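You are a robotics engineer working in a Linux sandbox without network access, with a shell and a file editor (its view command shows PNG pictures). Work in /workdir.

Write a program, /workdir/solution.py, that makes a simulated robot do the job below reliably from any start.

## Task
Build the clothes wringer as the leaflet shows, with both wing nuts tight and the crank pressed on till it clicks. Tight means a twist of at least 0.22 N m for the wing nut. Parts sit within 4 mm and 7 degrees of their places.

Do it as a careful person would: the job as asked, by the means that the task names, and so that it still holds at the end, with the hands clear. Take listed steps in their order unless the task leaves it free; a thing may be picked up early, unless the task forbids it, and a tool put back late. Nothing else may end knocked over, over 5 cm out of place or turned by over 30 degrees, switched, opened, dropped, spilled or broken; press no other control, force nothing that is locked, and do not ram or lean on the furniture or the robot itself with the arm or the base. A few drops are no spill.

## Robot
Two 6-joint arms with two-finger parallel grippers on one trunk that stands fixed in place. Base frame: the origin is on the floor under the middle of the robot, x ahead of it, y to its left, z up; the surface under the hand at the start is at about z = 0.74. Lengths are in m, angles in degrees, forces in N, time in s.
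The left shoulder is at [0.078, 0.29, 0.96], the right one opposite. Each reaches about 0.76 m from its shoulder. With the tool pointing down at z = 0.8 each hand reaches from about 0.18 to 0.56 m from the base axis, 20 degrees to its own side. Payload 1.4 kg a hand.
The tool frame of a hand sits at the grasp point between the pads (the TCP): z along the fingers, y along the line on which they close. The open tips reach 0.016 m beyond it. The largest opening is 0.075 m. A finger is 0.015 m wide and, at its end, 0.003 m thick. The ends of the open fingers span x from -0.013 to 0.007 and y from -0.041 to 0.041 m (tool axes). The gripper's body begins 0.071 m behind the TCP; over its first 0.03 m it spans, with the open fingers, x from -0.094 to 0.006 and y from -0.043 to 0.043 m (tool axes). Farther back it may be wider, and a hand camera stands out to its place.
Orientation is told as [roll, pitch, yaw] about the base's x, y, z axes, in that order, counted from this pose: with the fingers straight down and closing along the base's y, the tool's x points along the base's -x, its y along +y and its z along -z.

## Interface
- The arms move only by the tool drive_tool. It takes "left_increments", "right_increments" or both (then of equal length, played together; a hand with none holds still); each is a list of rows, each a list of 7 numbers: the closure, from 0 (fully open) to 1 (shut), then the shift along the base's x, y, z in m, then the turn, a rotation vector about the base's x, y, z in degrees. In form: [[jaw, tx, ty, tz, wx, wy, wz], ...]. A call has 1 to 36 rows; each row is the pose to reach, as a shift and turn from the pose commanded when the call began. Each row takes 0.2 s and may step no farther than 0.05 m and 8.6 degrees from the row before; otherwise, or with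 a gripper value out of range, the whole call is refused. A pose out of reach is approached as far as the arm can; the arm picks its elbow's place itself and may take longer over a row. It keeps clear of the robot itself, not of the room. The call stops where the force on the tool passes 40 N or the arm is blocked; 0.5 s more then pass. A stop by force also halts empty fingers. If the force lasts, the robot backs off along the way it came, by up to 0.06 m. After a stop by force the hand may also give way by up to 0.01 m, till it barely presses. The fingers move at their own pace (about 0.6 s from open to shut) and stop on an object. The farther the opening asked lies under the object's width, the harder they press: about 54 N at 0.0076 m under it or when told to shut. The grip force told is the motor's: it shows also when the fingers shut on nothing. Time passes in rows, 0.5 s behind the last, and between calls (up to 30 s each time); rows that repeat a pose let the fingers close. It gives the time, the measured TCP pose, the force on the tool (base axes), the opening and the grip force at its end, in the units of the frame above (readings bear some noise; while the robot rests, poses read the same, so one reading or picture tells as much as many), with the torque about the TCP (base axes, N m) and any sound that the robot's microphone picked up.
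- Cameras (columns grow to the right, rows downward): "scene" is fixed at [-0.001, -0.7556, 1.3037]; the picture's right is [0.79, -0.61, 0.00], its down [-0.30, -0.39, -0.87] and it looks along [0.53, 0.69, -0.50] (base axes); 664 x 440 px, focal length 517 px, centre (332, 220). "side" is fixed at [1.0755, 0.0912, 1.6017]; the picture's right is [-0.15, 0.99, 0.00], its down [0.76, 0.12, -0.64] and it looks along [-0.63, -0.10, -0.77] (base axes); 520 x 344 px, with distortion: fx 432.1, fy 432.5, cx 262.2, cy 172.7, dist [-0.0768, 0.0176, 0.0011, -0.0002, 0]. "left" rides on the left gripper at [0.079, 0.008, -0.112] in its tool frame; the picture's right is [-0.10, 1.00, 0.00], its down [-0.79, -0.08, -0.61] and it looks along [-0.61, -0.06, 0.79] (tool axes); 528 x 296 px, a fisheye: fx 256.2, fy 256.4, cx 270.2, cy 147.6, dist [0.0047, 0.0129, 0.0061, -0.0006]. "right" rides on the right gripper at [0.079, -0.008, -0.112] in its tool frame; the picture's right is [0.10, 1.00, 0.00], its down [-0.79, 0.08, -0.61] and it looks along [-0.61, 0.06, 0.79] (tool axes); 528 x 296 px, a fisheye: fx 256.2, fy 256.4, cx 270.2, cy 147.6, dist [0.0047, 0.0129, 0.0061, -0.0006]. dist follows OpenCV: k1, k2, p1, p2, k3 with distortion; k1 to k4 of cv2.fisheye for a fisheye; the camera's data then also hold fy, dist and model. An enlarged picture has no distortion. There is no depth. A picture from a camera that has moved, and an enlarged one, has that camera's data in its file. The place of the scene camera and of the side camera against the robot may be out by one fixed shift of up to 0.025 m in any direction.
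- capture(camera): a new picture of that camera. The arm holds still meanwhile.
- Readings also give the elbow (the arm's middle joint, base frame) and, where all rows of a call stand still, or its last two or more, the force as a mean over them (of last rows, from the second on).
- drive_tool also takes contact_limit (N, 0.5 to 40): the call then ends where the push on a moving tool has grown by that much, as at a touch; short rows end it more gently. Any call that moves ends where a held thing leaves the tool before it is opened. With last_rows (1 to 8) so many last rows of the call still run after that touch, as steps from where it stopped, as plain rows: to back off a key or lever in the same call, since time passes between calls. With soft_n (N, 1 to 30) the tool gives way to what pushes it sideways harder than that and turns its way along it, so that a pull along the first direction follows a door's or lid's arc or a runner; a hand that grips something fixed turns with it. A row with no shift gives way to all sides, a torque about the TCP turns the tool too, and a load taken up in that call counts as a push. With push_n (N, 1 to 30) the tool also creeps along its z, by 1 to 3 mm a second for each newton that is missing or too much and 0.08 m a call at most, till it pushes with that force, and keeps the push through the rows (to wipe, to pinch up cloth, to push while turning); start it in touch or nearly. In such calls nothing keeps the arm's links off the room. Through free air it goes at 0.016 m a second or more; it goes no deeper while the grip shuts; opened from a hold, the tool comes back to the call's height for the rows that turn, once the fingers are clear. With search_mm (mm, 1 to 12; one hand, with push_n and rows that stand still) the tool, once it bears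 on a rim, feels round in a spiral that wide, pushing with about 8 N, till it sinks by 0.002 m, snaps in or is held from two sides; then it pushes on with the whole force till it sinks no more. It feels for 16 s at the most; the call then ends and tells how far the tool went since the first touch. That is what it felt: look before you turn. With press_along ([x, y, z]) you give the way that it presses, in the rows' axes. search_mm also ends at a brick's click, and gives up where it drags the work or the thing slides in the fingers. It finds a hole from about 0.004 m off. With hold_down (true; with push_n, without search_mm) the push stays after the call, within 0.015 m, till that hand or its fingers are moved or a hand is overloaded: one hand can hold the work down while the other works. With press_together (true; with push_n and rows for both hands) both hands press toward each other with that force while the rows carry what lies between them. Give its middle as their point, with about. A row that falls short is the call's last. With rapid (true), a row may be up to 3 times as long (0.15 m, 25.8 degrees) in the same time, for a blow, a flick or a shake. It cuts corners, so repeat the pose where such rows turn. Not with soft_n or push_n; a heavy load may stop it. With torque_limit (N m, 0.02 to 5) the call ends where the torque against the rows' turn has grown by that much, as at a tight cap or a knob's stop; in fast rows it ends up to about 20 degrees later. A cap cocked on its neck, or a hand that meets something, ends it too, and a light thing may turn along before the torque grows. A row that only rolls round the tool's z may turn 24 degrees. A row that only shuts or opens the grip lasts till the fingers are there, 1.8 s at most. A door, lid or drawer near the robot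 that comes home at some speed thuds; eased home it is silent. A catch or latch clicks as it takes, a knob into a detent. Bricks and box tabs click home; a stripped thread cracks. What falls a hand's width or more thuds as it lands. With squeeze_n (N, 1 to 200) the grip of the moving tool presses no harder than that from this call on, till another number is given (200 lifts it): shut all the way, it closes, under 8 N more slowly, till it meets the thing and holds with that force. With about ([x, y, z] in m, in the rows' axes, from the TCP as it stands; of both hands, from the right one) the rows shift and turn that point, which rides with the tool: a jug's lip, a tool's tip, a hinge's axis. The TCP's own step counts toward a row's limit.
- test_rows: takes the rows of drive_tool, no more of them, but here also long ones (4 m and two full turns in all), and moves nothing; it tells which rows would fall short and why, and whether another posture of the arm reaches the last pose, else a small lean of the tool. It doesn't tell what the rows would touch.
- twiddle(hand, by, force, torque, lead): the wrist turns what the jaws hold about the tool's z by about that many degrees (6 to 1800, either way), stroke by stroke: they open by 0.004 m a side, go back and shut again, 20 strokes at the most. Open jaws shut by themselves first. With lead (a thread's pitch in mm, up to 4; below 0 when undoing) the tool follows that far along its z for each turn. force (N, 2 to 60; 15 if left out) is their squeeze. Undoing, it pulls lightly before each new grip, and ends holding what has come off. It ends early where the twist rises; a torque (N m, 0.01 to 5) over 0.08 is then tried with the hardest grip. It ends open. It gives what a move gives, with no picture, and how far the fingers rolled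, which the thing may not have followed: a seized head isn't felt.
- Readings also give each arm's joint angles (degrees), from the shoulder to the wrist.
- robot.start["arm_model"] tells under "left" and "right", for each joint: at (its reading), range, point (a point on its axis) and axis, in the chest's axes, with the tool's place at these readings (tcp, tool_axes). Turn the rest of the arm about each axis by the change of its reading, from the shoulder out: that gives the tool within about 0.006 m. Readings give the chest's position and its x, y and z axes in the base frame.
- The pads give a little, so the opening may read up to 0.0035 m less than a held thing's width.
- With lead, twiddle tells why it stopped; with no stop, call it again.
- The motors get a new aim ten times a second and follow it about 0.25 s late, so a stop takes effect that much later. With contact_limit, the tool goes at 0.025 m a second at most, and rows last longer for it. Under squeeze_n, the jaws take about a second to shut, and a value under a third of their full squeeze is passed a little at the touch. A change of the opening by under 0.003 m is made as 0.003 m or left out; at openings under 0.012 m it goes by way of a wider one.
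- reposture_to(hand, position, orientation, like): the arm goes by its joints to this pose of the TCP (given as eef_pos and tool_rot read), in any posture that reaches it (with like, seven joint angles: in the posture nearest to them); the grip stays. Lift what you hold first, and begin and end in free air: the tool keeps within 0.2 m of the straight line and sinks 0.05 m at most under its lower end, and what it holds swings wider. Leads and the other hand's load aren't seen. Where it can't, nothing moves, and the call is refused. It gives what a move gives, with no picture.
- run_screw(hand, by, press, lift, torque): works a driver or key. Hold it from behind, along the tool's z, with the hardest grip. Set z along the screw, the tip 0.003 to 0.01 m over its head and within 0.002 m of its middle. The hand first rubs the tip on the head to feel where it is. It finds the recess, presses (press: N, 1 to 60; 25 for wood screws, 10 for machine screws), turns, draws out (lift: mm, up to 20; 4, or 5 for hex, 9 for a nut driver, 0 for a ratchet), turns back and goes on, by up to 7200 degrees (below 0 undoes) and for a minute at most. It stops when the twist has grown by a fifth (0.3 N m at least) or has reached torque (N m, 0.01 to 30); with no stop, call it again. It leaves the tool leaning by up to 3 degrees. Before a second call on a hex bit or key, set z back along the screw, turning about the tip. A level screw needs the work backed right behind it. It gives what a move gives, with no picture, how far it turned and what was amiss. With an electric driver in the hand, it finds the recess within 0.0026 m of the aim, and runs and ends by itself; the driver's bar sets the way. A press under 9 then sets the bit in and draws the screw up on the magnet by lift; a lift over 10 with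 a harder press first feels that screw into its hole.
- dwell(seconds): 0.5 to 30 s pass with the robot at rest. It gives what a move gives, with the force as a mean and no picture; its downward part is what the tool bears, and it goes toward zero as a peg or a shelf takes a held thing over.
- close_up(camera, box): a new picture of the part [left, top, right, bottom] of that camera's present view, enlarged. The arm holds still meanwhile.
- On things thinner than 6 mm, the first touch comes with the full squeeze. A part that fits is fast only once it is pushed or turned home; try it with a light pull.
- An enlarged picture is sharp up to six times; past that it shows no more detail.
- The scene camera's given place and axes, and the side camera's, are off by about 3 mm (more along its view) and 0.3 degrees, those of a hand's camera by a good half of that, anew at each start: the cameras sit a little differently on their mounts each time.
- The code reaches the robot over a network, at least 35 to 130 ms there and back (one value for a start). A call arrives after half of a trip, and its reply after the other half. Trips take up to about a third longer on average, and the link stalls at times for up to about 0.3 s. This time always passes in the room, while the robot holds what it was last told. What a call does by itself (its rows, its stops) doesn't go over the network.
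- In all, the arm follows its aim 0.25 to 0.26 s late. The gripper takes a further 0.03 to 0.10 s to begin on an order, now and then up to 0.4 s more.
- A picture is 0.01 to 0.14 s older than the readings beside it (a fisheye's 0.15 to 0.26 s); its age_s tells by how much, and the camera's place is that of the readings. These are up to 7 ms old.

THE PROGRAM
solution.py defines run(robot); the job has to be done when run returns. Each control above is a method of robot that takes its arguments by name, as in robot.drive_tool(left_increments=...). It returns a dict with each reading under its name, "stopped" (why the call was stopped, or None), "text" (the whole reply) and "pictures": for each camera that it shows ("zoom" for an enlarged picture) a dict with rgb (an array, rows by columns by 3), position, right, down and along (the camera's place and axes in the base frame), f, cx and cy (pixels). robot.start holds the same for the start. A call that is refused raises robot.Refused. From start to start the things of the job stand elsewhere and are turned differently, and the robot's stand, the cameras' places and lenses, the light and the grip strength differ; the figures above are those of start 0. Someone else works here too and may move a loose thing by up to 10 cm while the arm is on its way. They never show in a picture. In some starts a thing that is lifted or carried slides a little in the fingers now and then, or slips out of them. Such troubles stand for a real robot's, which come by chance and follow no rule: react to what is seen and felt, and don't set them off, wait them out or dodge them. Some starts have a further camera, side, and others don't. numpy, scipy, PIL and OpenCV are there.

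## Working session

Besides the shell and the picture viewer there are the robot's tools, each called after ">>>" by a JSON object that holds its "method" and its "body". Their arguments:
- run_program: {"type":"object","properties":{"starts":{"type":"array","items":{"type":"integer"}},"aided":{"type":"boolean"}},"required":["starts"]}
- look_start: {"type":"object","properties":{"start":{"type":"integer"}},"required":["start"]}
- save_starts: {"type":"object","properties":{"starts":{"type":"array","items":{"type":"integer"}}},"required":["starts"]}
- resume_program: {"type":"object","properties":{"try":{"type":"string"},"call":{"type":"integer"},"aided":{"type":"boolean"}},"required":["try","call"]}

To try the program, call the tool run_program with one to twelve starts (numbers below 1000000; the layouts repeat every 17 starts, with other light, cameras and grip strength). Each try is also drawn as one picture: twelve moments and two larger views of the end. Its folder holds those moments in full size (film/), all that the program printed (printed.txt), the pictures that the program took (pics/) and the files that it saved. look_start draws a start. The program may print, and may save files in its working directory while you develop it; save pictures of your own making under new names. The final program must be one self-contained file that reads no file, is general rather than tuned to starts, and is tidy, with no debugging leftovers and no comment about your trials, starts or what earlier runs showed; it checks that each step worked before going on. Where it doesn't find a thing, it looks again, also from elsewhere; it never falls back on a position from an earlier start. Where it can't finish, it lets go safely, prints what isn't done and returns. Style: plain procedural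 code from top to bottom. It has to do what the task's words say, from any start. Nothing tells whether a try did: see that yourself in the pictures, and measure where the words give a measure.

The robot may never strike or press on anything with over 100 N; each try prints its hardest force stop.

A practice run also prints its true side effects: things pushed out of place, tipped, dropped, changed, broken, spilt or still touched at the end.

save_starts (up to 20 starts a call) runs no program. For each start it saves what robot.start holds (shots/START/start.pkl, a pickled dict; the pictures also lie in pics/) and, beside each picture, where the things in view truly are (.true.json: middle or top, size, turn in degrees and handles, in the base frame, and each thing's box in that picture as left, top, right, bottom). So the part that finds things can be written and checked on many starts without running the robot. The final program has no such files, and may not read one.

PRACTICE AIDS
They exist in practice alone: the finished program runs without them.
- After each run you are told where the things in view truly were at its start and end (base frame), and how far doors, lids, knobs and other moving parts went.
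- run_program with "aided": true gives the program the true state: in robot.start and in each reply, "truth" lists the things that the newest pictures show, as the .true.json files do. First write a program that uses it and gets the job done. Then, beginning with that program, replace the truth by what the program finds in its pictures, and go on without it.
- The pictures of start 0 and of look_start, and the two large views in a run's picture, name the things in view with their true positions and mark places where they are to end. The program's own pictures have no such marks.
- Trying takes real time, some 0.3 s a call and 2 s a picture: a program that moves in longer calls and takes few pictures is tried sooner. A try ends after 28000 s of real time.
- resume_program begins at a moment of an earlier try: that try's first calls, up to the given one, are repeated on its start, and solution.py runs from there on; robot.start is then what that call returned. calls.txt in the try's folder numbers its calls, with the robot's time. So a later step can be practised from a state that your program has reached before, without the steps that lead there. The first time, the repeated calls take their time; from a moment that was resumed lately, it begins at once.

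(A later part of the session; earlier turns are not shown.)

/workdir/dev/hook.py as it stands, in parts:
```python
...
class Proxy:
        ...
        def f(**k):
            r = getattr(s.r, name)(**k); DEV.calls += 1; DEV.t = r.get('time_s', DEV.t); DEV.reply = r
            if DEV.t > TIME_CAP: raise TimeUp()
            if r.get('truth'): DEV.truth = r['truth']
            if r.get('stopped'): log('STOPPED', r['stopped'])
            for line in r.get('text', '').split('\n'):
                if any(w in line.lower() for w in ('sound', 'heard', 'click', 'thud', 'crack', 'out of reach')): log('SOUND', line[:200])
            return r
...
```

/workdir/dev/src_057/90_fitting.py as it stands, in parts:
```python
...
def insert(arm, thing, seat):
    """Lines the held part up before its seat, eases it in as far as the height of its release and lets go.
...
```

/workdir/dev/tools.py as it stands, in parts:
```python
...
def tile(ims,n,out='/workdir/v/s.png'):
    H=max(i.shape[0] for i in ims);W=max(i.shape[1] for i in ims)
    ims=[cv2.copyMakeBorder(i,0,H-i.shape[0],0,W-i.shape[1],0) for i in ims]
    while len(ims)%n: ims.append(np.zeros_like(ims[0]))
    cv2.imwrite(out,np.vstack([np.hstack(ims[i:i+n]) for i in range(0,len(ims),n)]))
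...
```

```bash
cd /workdir; cat src/65_search.py src/70_survey.py; grep -n -i "roller" src/20_models.py src/75_grips.py
```

```text
# ---------------------------------------------------------------- finding things on the table

UPRIGHT = np.eye(3)
NUT_ON_ITS_SIDE = [rot(X, 90) @ rot(Z, roll) for roll in (19, -19)]
BOARD = 8 * MM
PLANKS = ('bridge', 'feed board')
LARGE_PARTS = ('drip pan', 'grey roller', 'cream roller', 'crank', *PLANKS)
SMALL_PARTS = ('bottom bearing', 'tall bearing', 'pinned bearing', 'spring', 'wing nut')
WHITE = np.log(255 + 25)
TINTS = {'drip pan': (0.55, 0, 0.02), 'grey roller': (0.25, -0.035, 0), 'cream roller': (0.53, 0.02, 0.045),
         'crank': (-0.18, 0.58, 0.11), 'bridge': (0.03, 0.45, 0.09), 'feed board': (0.28, 0.18, 0.31)}


def turned(rotations, first, last, step):
    return [rot(Z, yaw) @ rotation for rotation in rotations for yaw in np.arange(first, last, step)]


def ways_to_lie(kind, toppled=False):
    """The rotations in which a kind of part may be found."""
    if kind == 'spring':
        return turned([UPRIGHT], 0, 360, 90) + turned([rot(X, lean) @ rot(Z, spin) for lean in (90, 58) for spin in (0, 120, 240)], 0, 360, 15)
    if kind == 'wing nut':
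        return turned([UPRIGHT] + toppled * [rot(X, 180)], 0, 180, 12) + turned(NUT_ON_ITS_SIDE + toppled * [rot(X, 120)], 0, 360, 12)
    if kind == 'crank':
        return turned([rot(Y, -90)] + toppled * [rot(Y, 90)], 0, 360, 10)
    if 'bearing' in kind:
        standing = turned([UPRIGHT], 0, 180, 12)
        leaning = [rot(Y, lean) @ rotation for lean in (20, -20) for rotation in standing]
        return standing + leaning + toppled * turned([rot(X, 180), rot(X, 90), rot(Y, 90)], 0, 360, 12)
    if kind in PLANKS and toppled:
        return turned([UPRIGHT], 0, 180, 4) + turned([rot(Y, roll) for roll in (20, 55, 90)], 0, 360, 4)
    if kind == 'parts board':
        return turned([UPRIGHT], -3 - 9 * toppled, 4 + 9 * toppled, 3)
    return turned([UPRIGHT], 0, 360, 4) if toppled else turned([UPRIGHT, rot(Z, 180)][:1 + (kind == 'grey roller')], 82, 99, 4)


def resting(kind, rotation, point, level):
    """The pose of a part that is turned so and rests at that level, its middle over the point."""
    model = FRAME if kind == 'frame' else MODELS[kind]
    middle = rotation @ model.centre
    return pose((point[0] - middle[0], point[1] - middle[1], level - (model.corners @ rotation[2]).min()), rotation)


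def masked_responses(view, shrink, known):
    """The edge maps of the view, blank at known bodies; of large ones, on which parts may lie, only at their edges."""
    maps = responses(view, shrink).copy()
    mask = np.zeros(maps.shape[1:], np.uint8)
    for model, place in list(known) + view.screens:
        if model.size > 0.1:
            pixels = project(view, apply(place, model.points[visible_edges(view, model, place, most=3000)]))
            mask[tuple((pixels[:, ::-1] / shrink).astype(int).T)] = 1
        for corners in model.pieces if model.size <= 0.1 else ():
            points = apply(place, corners)
            if apply(inverse(view.pose), points)[:, 2].min() > 0.02:
                cv2.fillConvexPoly(mask, cv2.convexHull(((project(view, points) + 0.5) / shrink).astype(np.int32)), 1)
    mask = cv2.dilate(mask, np.ones((2 * round(4 / shrink) + 1,) * 2))
    mask[[0, -1]] = mask[:, [0, -1]] = 1
    maps[:, mask > 0] = 0.1
    return maps


def scan(view, maps, shrink, model, place, offsets):
    """The best of the offsets from a pose for the model's edges, as (score, pose)."""
    index = visible_edges(view, model, place, most=120, anywhere=True)
    index = index[np.searchsorted(np.cumsum(model.lengths[index]), np.linspace(0.005, 0.995, 90) * model.lengths[index].sum())]
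    points = apply(place, model.points[index])
    normals = edge_pixels(view, points, model.tangents[index] @ place[:3, :3].T)[1]
    ways = np.round(np.arctan2(normals[:, 1], normals[:, 0]) * 8 / np.pi).astype(int) % 8
    points = apply(inverse(view.pose), points).astype(np.float32)
    for some, kept in ((slice(2, None, 5), len(offsets) // 12 + 1), (slice(None), 1)):
        x, y, z = points[some].T[:, None] + (offsets @ view.pose[:3, :3]).astype(np.float32).T[:, :, None]
        scale = np.float32(view.f / shrink) / np.maximum(z, 0.02)
        rows = (y * scale + (view.cy / shrink + 0.5)).astype(np.int32).clip(0, maps.shape[1] - 1)
        columns = (x * scale + (view.cx / shrink + 0.5)).astype(np.int32).clip(0, maps.shape[2] - 1)
        scores = maps[ways[some], rows, columns].mean(1)
        offsets, best = offsets[np.argsort(-scores)[:kept]], scores.max()
    return best, shifted(place, offsets[0])


def candidates(view, kind, rotations, level, low, high, known=(), count=6):
    """The likeliest poses of a kind of thing whose middle lies between two corners of the table's plane."""
    model = FRAME if kind == 'frame' else MODELS[kind]
    step, tile = (4 * MM, 0.12) if model.size > 0.1 else (1.6 * MM, 0.05)
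    depth = np.linalg.norm(np.r_[(np.array(low) + high) / 2, level] - view.pose[:3, 3])
    shrink = int(np.clip(round(0.7 * step * view.f / depth), 1, 6))
    maps = masked_responses(view, shrink, known)
    steps = np.arange(-tile / 2, tile / 2, step)
    offsets = block(steps, steps, (0,))
    found = []
    for centre in block(*(np.arange(a + tile / 2, b + tile / 2, tile) for a, b in zip(low, high)), (level,)):
        if in_picture(view, project(view, centre), -0.4 * tile * view.f / depth):
            found += [scan(view, maps, shrink, model, resting(kind, rotation, centre, level), offsets) for rotation in rotations]
    chosen = []
    for score, place in sorted(found, key=lambda entry: -entry[0]):
        alike = sum(np.linalg.norm(apply(place, model.centre) - apply(other, model.centre)) < 0.012 for other in chosen)
        if alike < 2 and len(chosen) < count:
            chosen.append(place)
    return chosen


def on_level(view, pixel, level):
    """The point at that height which a pixel shows."""
    ray = view.pose[:3, :3] @ ((pixel[0] - view.cx) / view.f, (pixel[1] - view.cy) / view.f, 1)
    return view.pose[:3, 3] + ray * (level - view.pose[2, 3]) / min(ray[2], -0.05)


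def busy_spots(view, known, level):
    """The points at a level around which edges gather that no known body explains, the busiest first."""
    scale = view.f / np.linalg.norm(on_level(view, np.array(view.rgb.shape[1::-1]) / 2, level) - view.pose[:3, 3]) / 2
    maps = np.array([cv2.GaussianBlur(layer, (0, 0), 7 * MM * scale) for layer in masked_responses(view, 2, known)])
    busy = np.sort(maps, axis=0)[2:6].mean(0)
    rows, columns = np.nonzero((busy > 0.125) & (busy >= cv2.dilate(busy, np.ones((int(0.02 * scale) | 1,) * 2))))
    return [on_level(view, (2 * columns[k], 2 * rows[k]), level) for k in np.argsort(-busy[rows, columns])[:12]]


def holes_seen(view, model, place):
    """Evidence from whether a plank's holes look dark; its straight edges alone could be those of any board."""
    evidence = 0.0
    for hole in model.holes if unit(view.pose[:3, 3] - place[:3, 3]) @ place[:3, 2] > 0.2 else ():
        points = apply(place, np.vstack([hole, hole + block((-5, 5), (-5, 5), (0,)) * MM]))
        pixels = project(view, points)
        if in_picture(view, pixels).all() and not screened(view.screens, view.pose[:3, 3], points).any():
            inside, *around = (view.tones[round(row), round(column)].mean() for column, row in pixels)
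            evidence += 100 * (np.clip(min(around) - inside, 0, 0.5) - 0.25)
    return evidence


def tones_of(view, kind, place, known):
    """The red, green and blue tones that the view shows at some points of a part."""
    if kind in SMALL_PARTS:
        points = np.array([(corner + corners.mean(0)) / 2 for corners in MODELS[kind].pieces for corner in corners[::len(corners) // 6]])
    else:
        points = (block((0,), (-25, -35, -45), (-54.5,)) if kind == 'crank' else block((0,), range(-80, 81, 20), (5,))) * MM
    points = apply(place, points)
    pixels = project(view, points)
    pixels = pixels[in_picture(view, pixels) & ~screened(known + view.screens, view.pose[:3, 3], points)]
    return view.tones[tuple(np.round(pixels[:, ::-1]).astype(int).T)]


def tint_seen(view, kind, tones):
    """Evidence from a part's colour. The nuts are yellower than the wood around them, the bearings redder.

    Of a large part it is known how much lighter than the picture it is, and how much redder and yellower than grey.
    """
    if kind == 'wing nut':
        return 50 * (np.clip(np.quantile(tones @ (-0.8, 1.8, -1), 0.7), 0.1, 0.6) - 0.35)
    if 'bearing' in kind:
        return 80 * (np.clip(np.median(tones @ (1, -1, 0)), 0.1, 0.35) - 0.3)
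    if kind not in TINTS:
        return 0.0
    lighter, redder, yellower = TINTS[kind]
    expected = np.median(view.tones[::8, ::8, 1]) + lighter + np.array([redder, 0, -yellower])
    red, green, blue = np.median(tones, axis=0) - expected.clip(None, WHITE)
    weights = (50, 90, 150) if kind in ('crank', 'bridge') else (160 if 'roller' in kind else 100, 250, 250)
    return max(30 - np.linalg.norm(np.array([green, red - green, green - blue]) * weights), -60)


def led_by(view, views):
    return [view] + [other for other in views if other is not view]


def weigh(views, kind, place, known, in_line=True):
    """Fits a supposed part to the views, one after the other, and sums up the evidence for it.

    In line means that the pose already matches the first view.
    """
    model = MODELS[kind]
    spread = spread_of(5 * MM, (6, 6, 8)) if model.size < 0.1 else spread_of((8 * MM, 8 * MM, 2 * MM), (0.5, 0.5, 2))
    if kind in PLANKS and place[2, 2] < 0.97:
        spread += spread_of(5 * MM, (1, 10, 1), place[:3, :3])
    find = SimpleNamespace(kind=kind, evidence=0.0, score=0.0, sightings=0, reds=[])
    for view in views:
        slack, pivot = spread + spread_of(1.5 * MM, 0.5), apply(place, model.centre)
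        if in_line and view is views[0]:
            fit = refine([view], [(model, place)], pivot, slack, (8, 6, 4, 3), known)
        else:
            fit = register(view, (model, place), pivot, slack + spread_of(model.size / 60, 0), known, tries=2)
        if fit.count > 12:
            find.evidence += fit.count * (fit.score - 0.4) + holes_seen(view, model, fit.motion @ place)
            tones = tones_of(view, kind, fit.motion @ place, known)
            if len(tones) > (8 if kind == 'wing nut' or 'bearing' in kind else 0):
                find.evidence += tint_seen(view, kind, tones)
                find.reds.append(np.median(tones[:, 0]))
            if fit.score > GOOD_FIT:
                place, spread = fit.motion @ place, inverse(inverse(slack) + fit.information)
                find.score, find.sightings = max(find.score, fit.score), find.sightings + 1
        if not find.sightings:
            break
    find.place, find.middle = place, apply(place, model.centre)
    return find


def lacking(kind):
    return 1 + (kind in SMALL_PARTS or kind == 'feed board') - sum(thing.kind == kind for thing in cell.things)


def overlap(first, second):
    """Whether one of two bodies has matter deep within the other's bounds."""
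    for (model, place), (other, other_place) in ((first, second), (second, first)):
        cores = apply(inverse(other_place) @ place, 0.7 * model.outline + 0.3 * model.centre)
        if (distances(other, cores, 0.0) < -1.5 * MM).mean() > 0.02 or np.linalg.norm(cores.mean(0) - other.centre) < 0.012:
            return True
    return False


def times_lost(kind, point):
    return sum(np.linalg.norm(point - middle) < 0.02 for middle in cell.lost[kind])


def accept(finds):
    """Takes the best find at each place for true, as far as such parts are lacking. Places that have misled need more evidence."""
    taken = parts_known() + cell.fixtures
    for find in sorted(finds, key=lambda find: -find.evidence):
        body = MODELS[find.kind], find.place
        evidence, score = (12, 0.52) if find.kind in SMALL_PARTS else (50, 0.58 if 'roller' in find.kind else 0.62)
        evidence += 15 * max(0, times_lost(find.kind, find.middle) - 1)
        real = find.kind not in SMALL_PARTS or find.reds and apply(find.place, body[0].corners)[:, 2].min() > cell.table - 8 * MM
        if find.evidence > evidence and find.score > score and real and not any(overlap(body, other) for other in taken):
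            taken.append(body)
            if lacking(find.kind):
                cell.things.append(make_thing(find.kind, find.place))


def with_rollers_paired(finds):
    """The rollers differ in little but their lightness, so of the finds of both only the best pair is kept."""
    greys, creams = ([find for find in finds if find.kind == kind and find.score > 0.58 and find.reds]
                     for kind in ('grey roller', 'cream roller'))
    pairs = [[grey, cream] for grey in greys for cream in creams
             if np.linalg.norm(grey.middle - cream.middle) > 0.04 and np.mean(cream.reds) > np.mean(grey.reds) - 0.02]
    best = max(pairs, key=lambda pair: sum(max(find.evidence, 0) for find in pair), default=greys + creams)
    return best + [find for find in finds if 'roller' not in find.kind]


def parts_known(but=None):
    return bodies_of(thing for thing in cell.things if thing.kind != 'parts board' and thing is not but)


def find_large_parts(areas, kinds, reach, toppled=False):
    """Looks within reach of the middles of some areas, a list of (middle, views).

    The planks come last: when other parts are known, their straight edges mislead less.
    """
    for some in ([kind for kind in kinds if kind not in PLANKS], [kind for kind in kinds if kind in PLANKS]):
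        known, finds = parts_known(), []
        for kind in filter(lacking, some):
            level = cell.table + BOARD * (0 if kind == 'parts board' else 1 + (kind in PLANKS))
            for middle, views in areas:
                finds += [weigh(led_by(view, views), kind, place, known)
                          for view in views for place in candidates(view, kind, ways_to_lie(kind, toppled), level,
                                                                    middle[:2] - reach, middle[:2] + reach, known)]
        accept(with_rollers_paired(finds))


def find_small_parts(views, kinds, toppled=False):
    known, finds = parts_known(), []
    for view in views:
        coarse, fine = masked_responses(view, 3, known), masked_responses(view, 2, bodies_of(cell.things))
        for spot in busy_spots(view, known, cell.table + 0.02) if any(map(lacking, kinds)) else ():
            if any(find.score > 0.62 and find.sightings > 1 and np.linalg.norm(find.middle - spot) < 0.02 for find in finds):
                continue
            for kind in filter(lacking, kinds):
                maps, shrink, least = (fine, 2, 0.24) if kind == 'spring' else (coarse, 3, 0.3)
                steps = np.arange(-15, 16, shrink / 2) * MM
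                places = [resting(kind, rotation, spot, cell.table + 0.006) for rotation in ways_to_lie(kind, toppled)]
                scans = [scan(view, maps, shrink, MODELS[kind], place, block(steps, steps, (0,))) for place in places]
                finds += [weigh(led_by(view, views), kind, place, known)
                          for score, place in sorted(scans, key=lambda entry: -entry[0])[:3] if score > least]
    accept(finds)


def frame_in(view, yaws):
    """The best pose and score of the frame in a view of the whole table."""
    places = candidates(view, 'frame', turned([UPRIGHT], *yaws), cell.table, (0.25, -0.36), (0.85, 0.36))
    fits = [refine([view], [(FRAME, place)], apply(place, FRAME.centre), spread_of(0.015, (0.3, 0.3, 4)), (6, 4, 3))
            for place in places]
    return max(((fit.motion @ place, fit.score) for fit, place in zip(fits, places)), key=lambda entry: entry[1])


def in_frame(*point):
    return apply(cell.frame.pose, point)


def sight_frame(arm, bearing, leans=(50, 60, 40)):
    """Measures the frame, and with it the arm, from a good way off."""
    middle = in_frame(0, 0.04 * arm.side, 0.09)
    bearings = 180 - arm.side * (bearing + np.array([0, -15, 15, -30]))
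    return look_from(arm, middle, 0.36, directions(leans, bearings)) and observe(snap(arm, middle, 0.17), cell.frame, 25)


def find_frame():
    """Finds the frame roughly with a fixed camera, then exactly with both hands' cameras."""
    cell.frame = make_thing('frame', np.eye(4))
    cameras = [name for name in ('scene', 'side') if name in cell.robot.start['pictures']]
    for camera, yaws in [('scene', (-18, 19, 6))] + [(name, (-90, 90, 6)) for name in cameras]:
        height, width = cell.robot.start['pictures'][camera]['rgb'].shape[:2]
        view = make_view(cell.robot.close_up(camera=camera, box=[0, 0, width, height])['pictures']['zoom'])
        place, score = frame_in(view, yaws)
        if score > 0.5:
            put_frame(place, 0.025)
            cell.things = [cell.frame]
        for arm in cell.arms:
            park(arm)
        if score > 0.5 and all([calibrate(arm) for arm in cell.arms]):
            cell.fixtures.append((LEAFLET, cell.frame.pose))
            return
    raise RuntimeError('the frame was not found')


def regain_frame():
    """Measures the frame from afar, and finds it anew if it has been moved."""
    for arm in sorted(cell.arms, key=lambda arm: len(held_by(arm))):
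        for bearing in (30, 0):
            if look_from(arm, in_frame(0, 0, 0.09), 0.42, directions((45, 55, 35), 180 - arm.side * (bearing + np.array([0, -15, 15])))):
                view = snap(arm, in_frame(0, 0, 0.09), 0.24)
                if observe(view, cell.frame, 7):
                    return
                place, score = frame_in(view, (yaw_of(cell.frame.pose) - 24, yaw_of(cell.frame.pose) + 25, 6))
                believed = cell.frame.pose
                put_frame(place, 6 * MM)
                if observe(view, cell.frame, 8):
                    return
                cell.frame.pose = believed
        park(arm)
    raise RuntimeError('the frame was not found again')


def put_frame(place, doubt):
    cell.frame.pose = pose((*place[:2, 3], cell.table), rot(Z, yaw_of(place)))
    set_doubt(FRAME_ERRORS, spread_of((doubt, doubt, doubt / 8), (0.05, 0.05, 1)))


def yaw_of(place):
    return np.degrees(np.arctan2(place[1, 0], place[0, 0]))


def calibrate(arm):
    set_jaws(arm, OPENING)
    find_fingers(arm)
    seen = sum(sight_frame(arm, bearing) for bearing in (50, 5))
    park(arm)
    return seen > 0


def views_of(arm, point, distance, radius, leans, bearing):
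    """A list with one view of a point from above, or an empty one if the camera can't get there."""
    if not look_from(arm, point, distance, directions(leans, 180 - arm.side * (bearing + np.array([0, -20, 20, -45, 45, 80])))):
        return []
    view = snap(arm, point, radius)
    observe(view, cell.frame, 8)
    return [view]


def survey():
    """Finds the loose parts, which are laid out beside the frame and before it."""
    beside, before = [], []
    for arm in cell.arms:
        beside.append(views_of(arm, in_frame(-0.08, 0.31 * arm.side, 0.02), 0.47, 0.25, (35, 45, 25), 10)
                      + views_of(arm, in_frame(-0.17, 0.29 * arm.side, 0.02), 0.34, 0.17, (20, 30, 10), -10))
        before += views_of(arm, in_frame(-0.17, 0.12 * arm.side, 0.02), 0.3, 0.115, (20, 30, 10), 30)
        before += views_of(arm, in_frame(-0.17, 0, 0.02), 0.3, 0.115, (30, 20, 40), 50)
        park(arm)
    for view in sum(beside, before):
        update_view(view)
    find_large_parts([(in_frame(-0.165, 0, 0), before)], ['parts board'], 0.06)
    for board in cell.things[1:]:
        board.pose = resting(board.kind, rot(Z, yaw_of(board.pose)), middle_of(board), cell.table)
    find_large_parts([(in_frame(-0.07, 0.32 * arm.side, 0), views) for arm, views in zip(cell.arms, beside)], LARGE_PARTS, 0.17)
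    find_small_parts(before, SMALL_PARTS)
    for kind in SMALL_PARTS + LARGE_PARTS:
        search(kind)


def forget_gone(views):
    """Forgets the loose parts that the views should show but don't."""
    for thing in held_by(None):
        if thing.kind in SMALL_PARTS + LARGE_PARTS:
            others = bodies_of(other for other in cell.things if other is not thing)
            middle = apply(thing.pose, thing.model.centre)
            showing = [view for view in views if in_picture(view, project(view, middle), 60)
                       and view.f * thing.model.size / np.linalg.norm(middle - view.pose[:3, 3]) > 28
                       and not screened(others + view.screens, view.pose[:3, 3], middle[None])[0]]
            if len(showing) > 1 and not any(weigh([view], thing.kind, thing.pose, others, False).sightings for view in showing):
                forget(thing)


def forget(thing):
    cell.lost[thing.kind].append(middle_of(thing))
    cell.things = [other for other in cell.things if other is not thing]
    cell.subject = None


def search(kind):
    """Looks for a lacking kind of part over all the table in reach, from where it was last seen outward."""
    distance, radius, step = (0.3, 0.125, 0.15) if kind in SMALL_PARTS else (0.42, 0.23, 0.27)
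    near = np.r_[[in_frame(-0.17, 0, 0), *cell.lost[kind]][-1][:2], cell.table + 0.02]
    spots = block(np.arange(0.19 + step / 2, 0.72, step), np.arange(-0.54, 0.6, step), near[2:])
    for spot in [near, *spots[np.argsort(np.linalg.norm(spots - near, axis=1))]]:
        if not lacking(kind):
            break
        arm = min(cell.arms, key=lambda arm: np.linalg.norm(arm.foot - spot) + len(held_by(arm)))
        park(other_arm(arm))
        views = views_of(arm, spot, distance, radius, (20, 30, 10, 45), -10) + views_of(arm, spot, distance, radius, (35, 45, 25), 50)
        forget_gone(views)
        if kind in SMALL_PARTS:
            for toppled in (False, True):
                find_small_parts(views, SMALL_PARTS, toppled)
        else:
            find_large_parts([(spot, views)], LARGE_PARTS, 0.17, True)
src/20_models.py:14:    """Origin under the middle of the base, x away from the robot, the rollers along y."""
src/20_models.py:40:def roller_model(with_crank_end):
src/20_models.py:142:WEIGHTS = {'grey roller': 4.6, 'cream roller': 4.5, 'bridge': 1.1, 'feed board': 0.6, 'drip pan': 1.25, 'crank': 0.55}
src/20_models.py:148:    'grey roller': roller_model(True),
src/20_models.py:149:    'cream roller': roller_model(False),
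src/75_grips.py:21:    if 'roller' in kind:
src/75_grips.py:60:        costs = cost + 50 / area + (np.linalg.norm(middle, axis=1) / (0.02 if 'roller' in kind else 0.08)) ** 2
src/75_grips.py:84:    if kind in ('crank', 'grey roller'):
src/75_grips.py:88:    if 'roller' in kind or kind == 'spring':
src/75_grips.py:191:             if thing.kind == 'wing nut' and other.kind in ('drip pan', 'cream roller')]
```

```bash
cd /workdir; sed -n 38,52p src/20_models.py; sed -n 15,30p src/75_grips.py; sed -n 80,92p src/75_grips.py; ls runs/057_start125 runs/057_start125/st | head -70 | tr '\n' ' '; head -60 runs/057_start125/out.txt | cut -c1-160; ls runs/057_start125/ov | head -100 | tr '\n' ' '
```

```text
def roller_model(with_crank_end):
    """Origin in the middle, the axis along y, the crank's end at -y."""
    shapes = [lathe([(-110, 19.5), (-107.5, 22), (107.5, 22), (110, 19.5)], axis=1, sides=28),
              lathe([(-152.7 if with_crank_end else -142, 6.1), (142, 6.1)], axis=1)]
    if with_crank_end:
        shapes.append(lathe([(-170, 3.5), (-167.6, 4.65), (-152.7, 4.65)], axis=1))
    return make_model(shapes)


def plank_model(width, thickness, holes):
    """Origin under the middle, the length along y."""
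    marks = [lathe([(thickness - 0.1, 3.7), (thickness, 3.7)], (x, y), sides=16) for x in holes for y in (126, -126)]
    model = make_model([block((-width / 2, width / 2), (-140, 140), (0, thickness))], marks=marks)
    """The ways to pinch a part, in mm: the closing axis, the width, the points between the pads and a cost."""
    spokes = [rot(Y, angle) @ X for angle in range(0, 180, 15)]
    if 'bearing' in kind:
        height = {'bottom bearing': 20, 'tall bearing': 45, 'pinned bearing': 18}[kind]
        levels = [level for level in (3, 8, 14, 22, 31, 37, 42) if level <= height] + [height - 2] * (height < 25)
        return [(Y, 27, block((-11, -4, 4, 11), (0,), levels), 0), (X, 37.8, block((0,), (-11.6, 11.6), levels[::2]), 2)]
    if 'roller' in kind:
        return [(spoke, 44, block((0,), (-20, 0, 20), (0,)) + out * np.cross(spoke, Y), 0) for spoke in spokes for out in (-4, 4)]
    if kind == 'spring':
        return [(rot(X, 90) @ spoke, 16.6, block((0,), (0,), (4, 10, 20.6, 26.6)), 0) for spoke in spokes]
    if kind in PLANKS:
        width, thickness = (56, 12) if kind == 'bridge' else (46, 10)
        inward, middle = width / 2 - 13, (thickness / 2,)
        return [(X, width, block((0,), (-132, -120, -90, -60, -30, 0, 30, 60, 90, 120, 132), (thickness - 3,)), 0),
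                (Z, thickness, block((-inward, inward), (-80, -40, 0, 40, 80), middle), 0),
                (Z, thickness, block((-17, -13, 13, 17), (-131, -125, 125, 131), middle), 0)]


def symmetries(kind):
    """The motions that leave a part the same as far as its use goes."""
    if kind in ('crank', 'grey roller'):
        ends = [np.eye(4)]
    else:
        ends = [np.eye(4), turn(X if kind == 'spring' else Z, 180)]
    if 'roller' in kind or kind == 'spring':
        spins = [turn(Z if kind == 'spring' else Y, angle) for angle in range(0, 360, 15)]
    elif kind == 'wing nut':
        spins = [turn(Z, angle) for angle in range(0, 180, 10)]
    else:
runs/057_start125: calls.txt film film.png out.txt ov printed.txt sag.txt solution.py st  runs/057_start125/st: 0005.pkl 0007.pkl 0009.pkl 0012.pkl 0014.pkl 0017.pkl 0020.pkl 0023.pkl 0025.pkl 0027.pkl 0030.pkl 0032.pkl 0034.pkl 0036.pkl 0040.pkl 0042.pkl 0044.pkl 0047.pkl 0049.pkl 0050.pkl 0052.pkl 0053.pkl 0055.pkl 0056.pkl 0058.pkl 0059.pkl 0061.pkl 0063.pkl 0064.pkl 0066.pkl 0067.pkl 0069.pkl 0070.pkl 0073.pkl 0074.pkl 0079.pkl 0081.pkl 0083.pkl 0207.pkl 0208.pkl 0210.pkl 0211.pkl 0213.pkl 0214.pkl 0222.pkl 0223.pkl 0227.pkl 0229.pkl 0231.pkl 0235.pkl 0237.pkl 0238.pkl 0240.pkl 0241.pkl 0243.pkl 0244.pkl 0246.pkl 0247.pkl [7 11s]  fit l frame 0.76 n165 x1 e55 [  5.8 -17.7   7.9] [-2.2  0.4  1. ]
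[9 14s]  fit l frame 0.80 n182 x1 e69 [ 1.4 -1.4  2.8] [-1.2 -0.1  0.5]
[14 22s]  fit r frame 0.69 n181 x0 e49 [-4.2  2.3  1.3] [ 0.4  2.1 -0.9]
[17 28s]  fit r frame 0.75 n190 x0 e62 [2.4 1.5 0.2] [-0.   0.2  0.5]
[20 34s]  fit l frame 0.75 n134 x2 e43 [-4.1  9.3 -5.4] [ 1.2  0.5 -0.1]
[23 41s]  fit l frame 0.80 n51 x1 e19 [-5.3  0.9 -1.5] [ 0.3  0.1 -0.2]
[25 43s]  fit l frame 0.72 n211 x2 e62 [-1.9 -0.6  3. ] [-0.4 -0.5 -0. ]
[27 44s]  fit l frame 0.71 n119 x4 e33 [-2.4 -1.1  0.8] [-0.5 -0.   0.4]
[30 53s]  fit r frame 0.70 n84 x0 e23 [-2.1  0.2 -0.6] [-0.   0.2  0.4]
[32 57s]  fit r frame 0.68 n71 x0 e19 [-0.6 -2.5  0.7] [-0.3  0.1  0.1]
[34 59s]  fit r frame 0.70 n185 x1 e51 [-0.2  1.6  1.6] [ 0.5 -0.1  0.1]
[36 61s]  fit r frame 0.71 n215 x1 e62 [-0.3 -1.7  2.8] [-0.2 -0.8  0. ]
[37 64s] survey lacks []
[37 64s] == CK survey wall 592 cpu 97
[37 64s] TAKE r drip pan [  -1.9 -237.9   19.2] w1 tilt40 yaw1 [-49.6 -60.   16. ]
[40 98s]  fit r drip pan 0.83 n203 x1 e83 [ 3.6  0.4 -0.4] [-0.8 -0.5  0.3]
[42 100s]  fit r drip pan 0.80 n202 x1 e77 [ 0.1 -0.7  1. ] [ 0.  -0.1 -0.1]
[44 103s]  fit r drip pan 0.80 n183 x2 e68 [-0.3  0.3  0.5] [0.3 0.2 0.1]
[45 104s]  took 2.4  [0.  0.1 0.1] [-0.2  0.   0. ]
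[47 106s]  fit r drip pan 0.75 n166 x17 e50 [ 0.2  0.1 -3.4] [-0.5 -4.1 -0.9]
[47 106s] INSERT r drip pan [ 0.   0.  12.5] h1 tilt39 yaw80
[49 117s]  fit r drip pan 0.67 n169 x3 e42 [-0.8  1.   1. ] [-0.1  1.1  0.1]
[50 117s]  fit r frame 0.77 n80 x1 e28 [-1.6 -2.5  0.2] [-0.7 -0.   0.2]
[50 117s]  fit r drip pan 0.70 n228 x20 e57 [0.  1.4 1.7] [-2.2  0.4 -0.1]
[50 117s]  fit r drip pan 0.60 n231 x2 e42 BOLD [-0.2  1.1  2.7] [-3.4  0.4  0.2]
[50 117s]  M r   L23 [-0.8  5.2 50.2] [-1.5 -8.8  0.1] v [1.2 1.2 1.2]  F [-5. -1. -1.]
[51 128s]  post l True [-172.9  275.4  216.5]
[52 128s]  fit l frame 0.72 n124 x1 e37 [ 0.2  1.  -1.8] [ 0.3  0.2 -0. ]
[52 128s]  fit l drip pan 0.79 n137 x5 e49 [-1.9 -0.7  3.8] [-0.8 -0.1  0.2]
[52 128s]  M l   L23 [-0.3  3.  52.4] [-2.3 -9.2 -0. ] v [0.8 0.8 0.7]  F [-3. -1. -1.]
[53 128s]  fit l frame 0.70 n124 x1 e34 [ 0.4 -0.   0.1] [0.2 0.1 0. ]
[53 128s]  fit l drip pan 0.78 n139 x2 e50 [-0.7 -1.5  0.3] [ 0.2 -0.1  0.2]
[53 128s]  M l   L23 [-0.6  2.3 52.6] [-2.4 -9.3 -0.1] v [0.7 0.7 0.6]  F [-3. -1. -1.]
[54 133s]  settle r [0.  0.3 1.8] [-0.  -0.2  0. ]
[55 133s]  fit r frame 0.77 n47 x2 e16 [-1.3  0.   1.4] [-0.4 -0.2 -0.1]
[55 133s]  fit r drip pan 0.74 n229 x1 e73 [-0.1 -0.6  0.2] [ 0.1 -0.1  0.2]
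[56 133s]  fit l frame 0.73 n127 x1 e39 [ 0.  -0.6 -0.3] [0.2 0.1 0. ]
[56 133s]  fit l drip pan 0.79 n148 x3 e53 [-1.2 -1.1 -0.1] [ 0.2  0.1 -0.1]
[56 133s]  M rl   L9 [ 0.2 -1.7 31.3] [  0.1 -10.3  -0.1] v [0.5 0.5 0.6]  F [ 0. -0. -0.]
[58 136s]  fit r frame 0.74 n74 x1 e23 [-0.4 -0.3 -0.2] [-0.  -0.2  0.3]
[58 136s]  fit r drip pan 0.69 n229 x10 e59 [-0.2 -1.1  0.3] [0.  0.  0.8]
[59 136s]  fit l frame 0.73 n129 x1 e40 [ 0.4 -0.2  0.3] [ 0.1 -0.   0.1]
[59 136s]  fit l drip pan 0.80 n149 x2 e57 [-0.8 -0.3 -0.1] [ 0.2 -0.1 -0.1]
[59 136s]  M rl   L1 [-0.2 -2.1 22.9] [  0.1 -10.4   0. ] v [0.4 0.4 0.5]  F [ 1. -0. -0.]
[61 140s]  fit r drip pan 0.71 n176 x0 e50 [-0.1  1.4  0.2] [-0.5  0.  -0. ]
[62 142s]  settle r [1.6 0.5 4.9] [ 0.1 -0.4  0.1]
[63 142s]  fit r frame 0.73 n52 x1 e16 [-0.7 -0.3  0.4] [-0.2 -0.4  0.2]
[63 142s]  fit r drip pan 0.72 n229 x3 e68 [ 0.  -0.8  0. ] [ 0.1 -0.2  0.5]
[64 142s]  fit l frame 0.73 n126 x0 e39 [ 0.  -0.2 -0.1] [ 0.1 -0.   0. ]
[64 142s]  fit l drip pan 0.79 n148 x3 e54 [-1.2 -0.9 -0.4] [ 0.3  0.2 -0.2]
[64 142s]  M rl   L9 [ 1.3 -0.3 34.1] [  0.4 -10.3   0.1] v [0.5 0.5 0.5]  F [ 1. -0. -0.]
[65 146s]  settle r [0.3 0.3 1.7] [ 0.1 -0.1  0. ]
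[66 146s]  fit r frame 0.75 n62 x0 e21 [-0.1 -0.3 -0.1] [-0.1 -0.2 -0.1]
[66 146s]  fit r drip pan 0.74 n230 x3 e72 [-0.1 -1.   0.1] [-0.1 -0.2  0.4]
[67 146s]  fit l frame 0.72 n126 x0 e38 [ 0.2  0.  -0.2] [ 0.1 -0.   0. ]
[67 146s]  fit l drip pan 0.80 n147 x1 e56 [-0.6  0.4  0.2] [-0.  -0.2 -0.1]
[67 146s]  M rl   L9 [-0.4  0.3 31.9] [  0.1 -10.1   0.1] v [0.4 0.4 0.4]  F [ 0. -0. -1.]
[69 149s]  fit r frame 0.76 n53 x0 e18 [-0.2 -0.4 -0.1] [ 0.  -0.1 -0. ]
[69 149s]  fit r drip pan 0.70 n229 x1 e63 [-0.  -0.3  0. ] [ 0.  -0.   0.3]
[70 149s]  fit l frame 0.73 n128 x0 e39 [ 0.1  0.  -0.2] [0.1 0.  0.1]
0005.jpg 0007.jpg 0009.jpg 0012.jpg 0014.jpg 0017.jpg 0020.jpg 0023.jpg 0025.jpg 0027.jpg 0030.jpg 0032.jpg 0034.jpg 0036.jpg 0040.jpg 0042.jpg 0044.jpg 0047.jpg 0049.jpg 0050.jpg 0052.jpg 0053.jpg 0055.jpg 0056.jpg 0058.jpg 0059.jpg 0061.jpg 0063.jpg 0064.jpg 0066.jpg 0067.jpg 0069.jpg 0070.jpg 0073.jpg 0074.jpg 0079.jpg 0081.jpg 0083.jpg 0086.jpg 0088.jpg 0089.jpg 0091.jpg 0092.jpg 0094.jpg 0095.jpg 0097.jpg 0098.jpg 0105.jpg 0106.jpg 0110.jpg 0112.jpg 0114.jpg 0118.jpg 0120.jpg 0121.jpg 0123.jpg 0124.jpg 0126.jpg 0127.jpg 0129.jpg 0130.jpg 0132.jpg 0133.jpg 0135.jpg 0136.jpg 0142.jpg 0143.jpg 0147.jpg 0149.jpg 0151.jpg 0155.jpg 0158.jpg 0159.jpg 0161.jpg 0162.jpg 0164.jpg 0165.jpg 0167.jpg 0168.jpg 0173.jpg 0174.jpg 0180.jpg 0181.jpg 0185.jpg 0187.jpg 0189.jpg 0193.jpg 0195.jpg 0196.jpg 0198.jpg 0199.jpg 0201.jpg 0202.jpg 0204.jpg 0205.jpg 0207.jpg 0208.jpg 0210.jpg 0211.jpg 0213.jpg 
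```

```bash
cd /workdir; grep -nE "TAKE|INSERT|RECOVER|^[a-z]|== CK|SEARCH|NUDGE|PUT|PASS|SET" runs/057_start128/out.txt | cut -c1-140 | sed -n 1,110p; cat dev/hook2.py | cut -c1-220
```

```text
13:[39 65s] SEARCH bottom bearing
21:[52 137s] == CK survey wall 772 cpu 138
22:[53 146s] TAKE r drip pan [  -2.5 -239.5   16.5] w1 tilt20 yaw-1 [-49.6  40.   16. ]
28:[63 158s] INSERT r drip pan [ 0.   0.  12.5] h1 tilt21 yaw88
69:[89 221s] == CK drip pan wall 937 cpu 161
70:[91 232s] TAKE l bottom bearing [-227.2    3.1   18.2] w27 tilt30 yaw-157 [11.  0. 18.]
76:[103 250s] INSERT l bottom bearing [  0. 126.  70.] h57 tilt30 yaw-2
114:[126 287s] == CK bottom bearing wall 1077 cpu 179
115:[127 295s] TAKE r bottom bearing [-102.2  -24.2   20.2] w27 tilt28 yaw-160 [-4.  0. 14.]
119:bottom bearing: the bottom bearing was missed by the fingers, which shut to 0 mm
120:[138 314s] RECOVER
122:[145 324s] SEARCH bottom bearing
124:bottom bearing: the right arm was stopped: a pose was out of reach
125:[147 330s] RECOVER
127:[154 340s] SEARCH bottom bearing
130:[159 351s] TAKE r bottom bearing [-117.5  -31.9   16.6] w27 tilt30 yaw93 [-11.   0.  18.]
136:[170 374s] INSERT r bottom bearing [   0. -126.   70.] h47 tilt31 yaw1
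179:[195 414s] == CK bottom bearing wall 1314 cpu 211
180:[196 421s] TAKE l grey roller [-63.  217.5  31.6] w44 tilt10 yaw180 [  0. -20.  -4.]
186:[206 434s] INSERT l grey roller [ 0.   0.  89.2] h1 tilt75 yaw-10
251:[245 489s] == CK grey roller wall 1473 cpu 235
252:[246 498s] TAKE l tall bearing [-131.7  148.9   26.9] w27 tilt20 yaw1 [ 4.  0. 42.]
258:[258 515s] INSERT l tall bearing [  0. 126.  90.] h21 tilt20 yaw-1
288:[278 546s] == CK tall bearing wall 1591 cpu 252
289:[279 553s] TAKE r tall bearing [-132.7 -148.    29.5] w27 tilt10 yaw-1 [-11.   0.  42.]
295:[289 565s] INSERT r tall bearing [   0. -126.   90.] h11 tilt10 yaw2
325:[309 596s] == CK tall bearing wall 1691 cpu 265
326:[310 602s] TAKE l cream roller [-61.2 297.7  29.6] w44 tilt10 yaw-1 [0. 0. 4.]
332:[321 617s] INSERT l cream roller [  0.    0.  134.2] h1 tilt32 yaw-21
388:[352 659s] == CK cream roller wall 1819 cpu 285
389:[353 665s] TAKE l pinned bearing [-108.3  -89.    22.6] w27 tilt32 yaw5 [-4.  0. 16.]
395:[364 680s] INSERT l pinned bearing [  0. 126. 135.] h24 tilt49 yaw-1
432:[384 708s] == CK pinned bearing wall 1927 cpu 298
433:[385 714s] TAKE r pinned bearing [-134.    87.9   23.2] w27 tilt20 yaw0 [ 4.  0. 16.]
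439:[395 726s] INSERT r pinned bearing [   0. -126.  135.] h18 tilt21 yaw-1
476:[416 756s] == CK pinned bearing wall 2041 cpu 311
477:[417 770s] TAKE l spring [-211.2  -74.    23.9] w17 tilt20 yaw-89 [ 0.  -0.8 25.7]
487:[429 792s] INSERT l spring [  0. 126. 153.] h8 tilt25 yaw-0
552:[459 834s] == CK spring wall 2246 cpu 344
553:[460 843s] TAKE l spring [-252.3   52.8    8.5] w17 tilt21 yaw179 [0.  3.4 0.1]
558:spring: the spring is not where it was
559:[466 856s] RECOVER
561:[474 868s] SEARCH spring
622:spring: a spring is missing
623:[620 1437s] RECOVER
667:spring: the spring is not in its seat
668:[640 1495s] RECOVER
670:[648 1510s] SEARCH spring
680:spring: the right arm was stopped: a pose was out of reach
681:[668 1596s] RECOVER
683:[676 1607s] SEARCH spring
693:spring: the right arm was stopped: a pose was out of reach
694:[697 1691s] RECOVER
696:[701 1697s] SEARCH spring
723:[765 1973s] TAKE r spring [-267.4  -15.8   13.4] w17 tilt25 yaw168 [ 2.9 -1.7 30.5]
732:[776 1991s] INSERT r spring [   0. -126.  153.] h10 tilt70 yaw-1
768:[792 2017s] == CK spring wall 4184 cpu 1008
769:[793 2023s] TAKE r bridge [ -88.1 -340.3   22.4] w56 tilt30 yaw2 [0. 0. 9.]
776:[804 2037s] INSERT r bridge [  0.   0. 185.] h1 tilt30 yaw89
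810:[823 2064s] == CK bridge wall 4263 cpu 1020
811:[824 2073s] TAKE r wing nut [-218.8 -122.6   15.2] w11 tilt11 yaw129 [ 3.5 10.   5.5]
817:[836 2091s] SETDOWN [ -0.  297.8  13.4] tilt60 yaw31
819:[844 2121s] TAKE l wing nut [ -0.  297.8  18.5] w4 tilt40 yaw-60 [-12.5   0.   20.1]
825:[855 2136s] INSERT l wing nut [-20.7 126.  198. ] h4 tilt39 yaw9
1173:[1021 2462s] == CK wing nut wall 5109 cpu 1096
1174:[1022 2469s] TAKE r wing nut [-201.4  149.6   11.6] w11 tilt14 yaw125 [-0.9 10.6  5.5]
1177:[1027 2478s] TAKE r wing nut [-199.7  150.7   14.7] w11 tilt38 yaw124 [-1.8 10.6  5.5]
1183:[1037 2493s] SETDOWN [  55.5 -236.1   13.4] tilt62 yaw68
1185:[1043 2508s] TAKE r wing nut [  55.5 -236.1   18.5] w4 tilt40 yaw-0 [-12.5   0.   20.1]
1192:[1053 2523s] INSERT r wing nut [  20.7 -126.   198. ] h4 tilt39 yaw59
1532:[1211 2847s] == CK wing nut wall 5861 cpu 1171
1533:[1212 2856s] TAKE r feed board [ -65.4 -431.2   20.7] w46 tilt40 yaw-1 [  0. -30.   7.]
1539:[1223 2870s] PASS [ 380.  -100.  1006.6] [  0.   0. 180.] tilt41 yaw90
1541:[1225 2876s] TAKE l feed board [-72.6 -53.8 267.9] w10 tilt90 yaw-70 [ -13. -131.    5.]
1548:[1239 2900s] INSERT l feed board [56.5  0.  97. ] h9 tilt91 yaw-74
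1617:[1274 2943s] == CK feed board wall 6064 cpu 1201
1618:[1275 2950s] TAKE l feed board [-62.7 375.7  22.3] w46 tilt20 yaw-1 [  0. -60.   7.]
1624:[1285 2965s] PASS [ 298.2   -3.1 1008.1] [-23.51  40.73  56.77] tilt48 yaw-93
1626:[1287 2971s] TAKE r feed board [-156.3   43.2  269.9] w10 tilt48 yaw33 [10.  0.  5.]
1632:[1302 2995s] INSERT r feed board [-56.5   0.   97. ] h4 tilt83 yaw-21
def say(T):
    z=T[:3,2];return f'tilt{np.degrees(np.arccos(-z[2])):.0f} yaw{np.degrees(np.arctan2(z[1],z[0])):.0f}'
def inF(T): return mm(apply(inverse(cell.frame.pose),T if T.shape==(3,) else T[:3,3]))
def tilt_of(thing,seat):
    return np.round(min((difference(inverse(cell.frame.pose)@place_of(thing),seat.place@y)[1] for y in symmetries(thing.kind)),key=np.linalg.norm),1)
def vs_truth(thing):
    T=DEV.truth if isinstance(DEV.truth,list) else DEV.truth.get('things',[])
    C=[np.array(t['centre']) for t in T if t['name'].split()[-1]==thing.kind.split()[-1]];F=[np.array(t['centre']) for t in T if 'frame' in t['name']]
    if F: DEV.F=F[0]
    if not C or not hasattr(DEV,'F'): return ''
    m=middle_of(thing)-middle_of(cell.frame)+DEV.F;return 'err'+str(mm(min((m-c for c in C),key=np.linalg.norm)))
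def more_hooks():
    _wrap('take',lambda arm,thing,grip:log('TAKE',arm.name[0],thing.kind,inF(middle_of(thing)),f'w{grip.widths[0]*1e3:.0f}',say(place_of(thing)@grip.poses[0]),mm(apply(grip.poses[0],PAD_SPOT))),
          lambda r,arm,thing,grip:log(' took',f'{arm.width*1e3:.1f}',vs_truth(thing),rel(inverse(thing.pose),grip.poses[0])) if r else log(' REPLAN'))
    _wrap('set_down',lambda arm,thing,place:log('SETDOWN',inF(place),say(place@inverse(thing.pose))))
    _wrap('pass_on',lambda arm,thing,place,grip:log('PASS',mm(place[:3,3]),difference(place,np.eye(4))[1],say(place@inverse(thing.pose))))
    _wrap('insert',lambda arm,thing,seat:log('INSERT',arm.name[0],thing.kind,mm(seat.place[:3,3]),f'h{seat.height*1e3:.0f}',say(cell.frame.pose@seat.goal@inverse(thing.pose))),
          lambda r,arm,thing,seat,*a:log(' ended at',mm(thing.pose[:3,3]),difference(thing.pose,np.eye(4))[1]))
    _wrap('measure',None,lambda r,cams,thing,seat,level,*a:cams and log(' M',''.join(c.name[0] for c in cams),'' if thing.kind in r else 'UNSEEN','' if 'frame' in r else 'NOFRAME',f'L{level*1e3:.0f}',inF(place_of(thing))
    _wrap('survey',None,lambda r:(log('survey lacks',[k for k in SMALL_PARTS+LARGE_PARTS+('parts board',) if lacking(k)]),checkpoint('survey')))
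    _wrap('fill',None,lambda r,seat:checkpoint(seat.kind))
    _wrap('swing',None,lambda r,arm,nut,h,**k:arm.opening==0 and log('  swing',round(h),round(heading_of(arm),1),mm(arm.width),arm.force,arm.torque))
    _wrap('stroke',lambda arm,nut,end:log(' STROKE',mm(nut.pose[:3,3]),round(yaw_of(place_of(nut))),rel(true_pose(arm),swing_pose(nut,heading_of(arm))),round(heading_of(arm))))
    _wrap('sits',None,lambda r,seat,cams:log(' sits',r,mm(offsets(seat.part,seat,0)).tolist()))
    _wrap('push',None,lambda r,arm,p,f:log('  push',arm.name[0],np.round(np.linalg.norm(f)),inF(apply(true_pose(arm),FINGERTIPS)),arm.force))
    _wrap('touch',None,lambda r,arm,*a:log('TOUCH',arm.name[0],say(true_pose(arm)),inF(apply(true_pose(arm),FINGERTIPS))))
    _wrap('search',lambda k:lacking(k) and log('SEARCH',k))
    _wrap('rub',lambda arm,thing,seat,r:log(' RUB',mm(r)))
    _wrap('post_camera',None,lambda r,arm,*a:log(' post',arm.name[0],r,inF(eye_of(arm))))
    for name in ('recover','put_away','find_shaft','let_go_'): _wrap(name,lambda *a,name=name:log(name.upper()))
    _wrap('drive',None,_driven)
    _wrap('route',None,lambda r,arm,goal,worst=0:r is None and worst>1000 and dump(dict(cell=vars(cell),goal=goal,arm=arm),('st' if os.path.isdir('st') else '/tmp')+f'/noway{DEV.calls:04d}.pkl'))
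    _wrap('start_thread',None,lambda r,arm,*a:log(' caught',r,arm.force,arm.torque))
def _driven(r,arm,commands,*a,**k):
    if os.path.isdir('st') and not r:
        caller=[f.name for f in traceback.extract_stack(limit=7) if f.name in('settle','follow')]
        if caller and len(commands)>2:
            with open('sag.txt','a') as h: print(caller[-1],arm.side,sum(t.borne for t in held_by(arm)),*np.round(np.r_[arm.joints,joints_for(arm,arm.command),arm.play,arm.sag],3),file=h)
```

```bash
cd /workdir; python3 - <<'E'
import cv2,numpy as np,sys
sys.path.insert(0,'dev')
from tools import tile
ims=[cv2.imread('runs/057_start125/ov/%04d.jpg'%n) for n in (20,23,147,155,161,162)]
print([i.shape for i in ims])
tile([cv2.resize(i,None,fx=600/i.shape[1],fy=600/i.shape[1]) for i in ims],3,'/workdir/v/a.png')
ims=[cv2.imread('runs/057_start128/ov/%04d.jpg'%n) for n in sorted(int(f[:4]) for f in __import__('os').listdir('runs/057_start128/ov')) if 460<=n<=490][:9]
tile([cv2.resize(i,None,fx=500/i.shape[1],fy=500/i.shape[1]) for i in ims],3,'/workdir/v/b.png')
E
sed -n 552,622p runs/057_start128/out.txt | cut -c1-120 | head -24; ls runs/057_start128/st | tr '\n' ' '
```

```text
[(528, 528, 3), (528, 528, 3), (528, 528, 3), (528, 528, 3), (528, 528, 3), (528, 528, 3)]
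[459 834s] == CK spring wall 2246 cpu 344
[460 843s] TAKE l spring [-252.3   52.8    8.5] w17 tilt21 yaw179 [0.  3.4 0.1]
[463 848s]  fit l spring 0.59 n296 x3 e65 [0.2 2.9 3.9] [ 3.1 -1.4 -2.9]
[463 848s]  fit l spring 0.60 n311 x3 e69 BOLD [0.3 2.8 4.4] [16.6  0.6 -2.9]
[465 852s]  fit l spring 0.14 n316 x40 e-85 [3.6 2.6 1.6] [ 0.2 -0.7  0.2]
[465 852s]  fit l spring 0.21 n250 x22 e-46 BOLD [23.3 13.6  6.4] [ 3.4 -8.7  1.9]
spring: the spring is not where it was
[466 856s] RECOVER
[474 868s]  fit l frame 0.70 n99 x1 e27 [ 0.6 -0.9 -0.4] [-0.   0.2  0.2]
[474 868s] SEARCH spring
[476 870s]  fit l frame 0.96 n7 x10 e0 [ 4.1 -8.5  4.9] [ 0.  0. -0.]
[478 874s]  fit l frame 0.71 n50 x0 e14 [-0.3  0.  -0.1] [ 0.1 -0.2 -0.2]
[480 881s]  fit l frame 0.67 n126 x0 e31 [0.4 0.4 0.8] [-0.3 -0.3  0.1]
[482 884s]  fit l frame 0.71 n87 x1 e25 [-1.6 -0.5  0.2] [0.1 0.2 0.4]
[485 898s]  fit r frame 0.77 n96 x1 e34 [-1.  -0.9  1. ] [-0.1 -0.3  0.1]
[487 900s]  fit r frame 0.72 n116 x2 e33 [-1.3  0.9 -0.5] [ 0.2  0.2 -0.4]
[490 923s]  fit l frame 0.58 n33 x0 e5 [0.1 0.9 0.5] [ 0.  -0.2  0. ]
[492 927s]  fit l frame 0.70 n45 x1 e12 [-3.1  2.6 -0.6] [ 0.   0.4 -0.3]
[495 939s]  fit l frame 0.69 n146 x0 e39 [-0.2  0.6 -0.8] [ 0.2 -0.1 -0. ]
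[497 945s]  fit l frame 0.65 n158 x2 e35 [ 0.7 -1.6  0.3] [-0.4 -0.3 -0.1]
[500 965s]  fit r frame 0.71 n113 x1 e33 [-0.   0.5  0.3] [ 0.2  0.  -0.6]
[502 968s]  fit r frame 0.71 n147 x0 e42 [0.4 0.1 0.7] [-0.1 -0.1  0.1]
[504 984s]  fit r frame 0.73 n149 x0 e47 [-1.   0.1  0.3] [-0.2 -0.   0.4]
[506 988s]  fit r frame 0.71 n70 x1 e20 [-2.3 -1.2 -1.1] [-0.2  0.3  0.4]
0095.pkl 0097.pkl 0099.pkl 0103.pkl 0106.pkl 0107.pkl 0109.pkl 0110.pkl 0112.pkl 0113.pkl 0115.pkl 0116.pkl 0118.pkl 0119.pkl 0125.pkl 0126.pkl 0131.pkl 0133.pkl 0135.pkl 0145.pkl 0154.pkl 0157.pkl 0159.pkl 0162.pkl 0164.pkl 0166.pkl 0170.pkl 0421.pkl 0423.pkl 0425.pkl 0429.pkl 0431.pkl 0432.pkl 0434.pkl 0435.pkl 0437.pkl 0438.pkl 0440.pkl 0441.pkl 0443.pkl 0444.pkl 0446.pkl 0448.pkl 0449.pkl 0451.pkl 0452.pkl 0454.pkl 0455.pkl 0458.pkl 0459.pkl 0463.pkl 0465.pkl 0474.pkl 0476.pkl 0478.pkl 0480.pkl 0482.pkl 0485.pkl 0487.pkl 0578.pkl 0580.pkl 0583.pkl 0585.pkl 0587.pkl 0589.pkl 0592.pkl 0594.pkl 0596.pkl 0598.pkl 0602.pkl 0604.pkl 0606.pkl 0608.pkl 0612.pkl 0614.pkl 0618.pkl 0620.pkl 0628.pkl 0631.pkl 0632.pkl 0634.pkl 0635.pkl 0639.pkl 0640.pkl 0648.pkl 0651.pkl 0653.pkl 0655.pkl 0657.pkl 0660.pkl 0662.pkl 0665.pkl 0667.pkl 0676.pkl 0679.pkl 0681.pkl 0683.pkl 0685.pkl 0688.pkl 0690.pkl 0693.pkl 0695.pkl 0701.pkl 0704.pkl 0706.pkl 0708.pkl 0710.pkl 0713.pkl 0715.pkl 0718.pkl 0720.pkl ck0052.pkl ck0089.pkl ck0126.pkl ck0195.pkl ck0245.pkl ck0278.pkl ck0309.pkl ck0352.pkl ck0384.pkl ck0416.pkl ck0459.pkl ck0792.pkl ck0823.pkl ck1021.pkl ck1211.pkl ck1274.pkl 
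```

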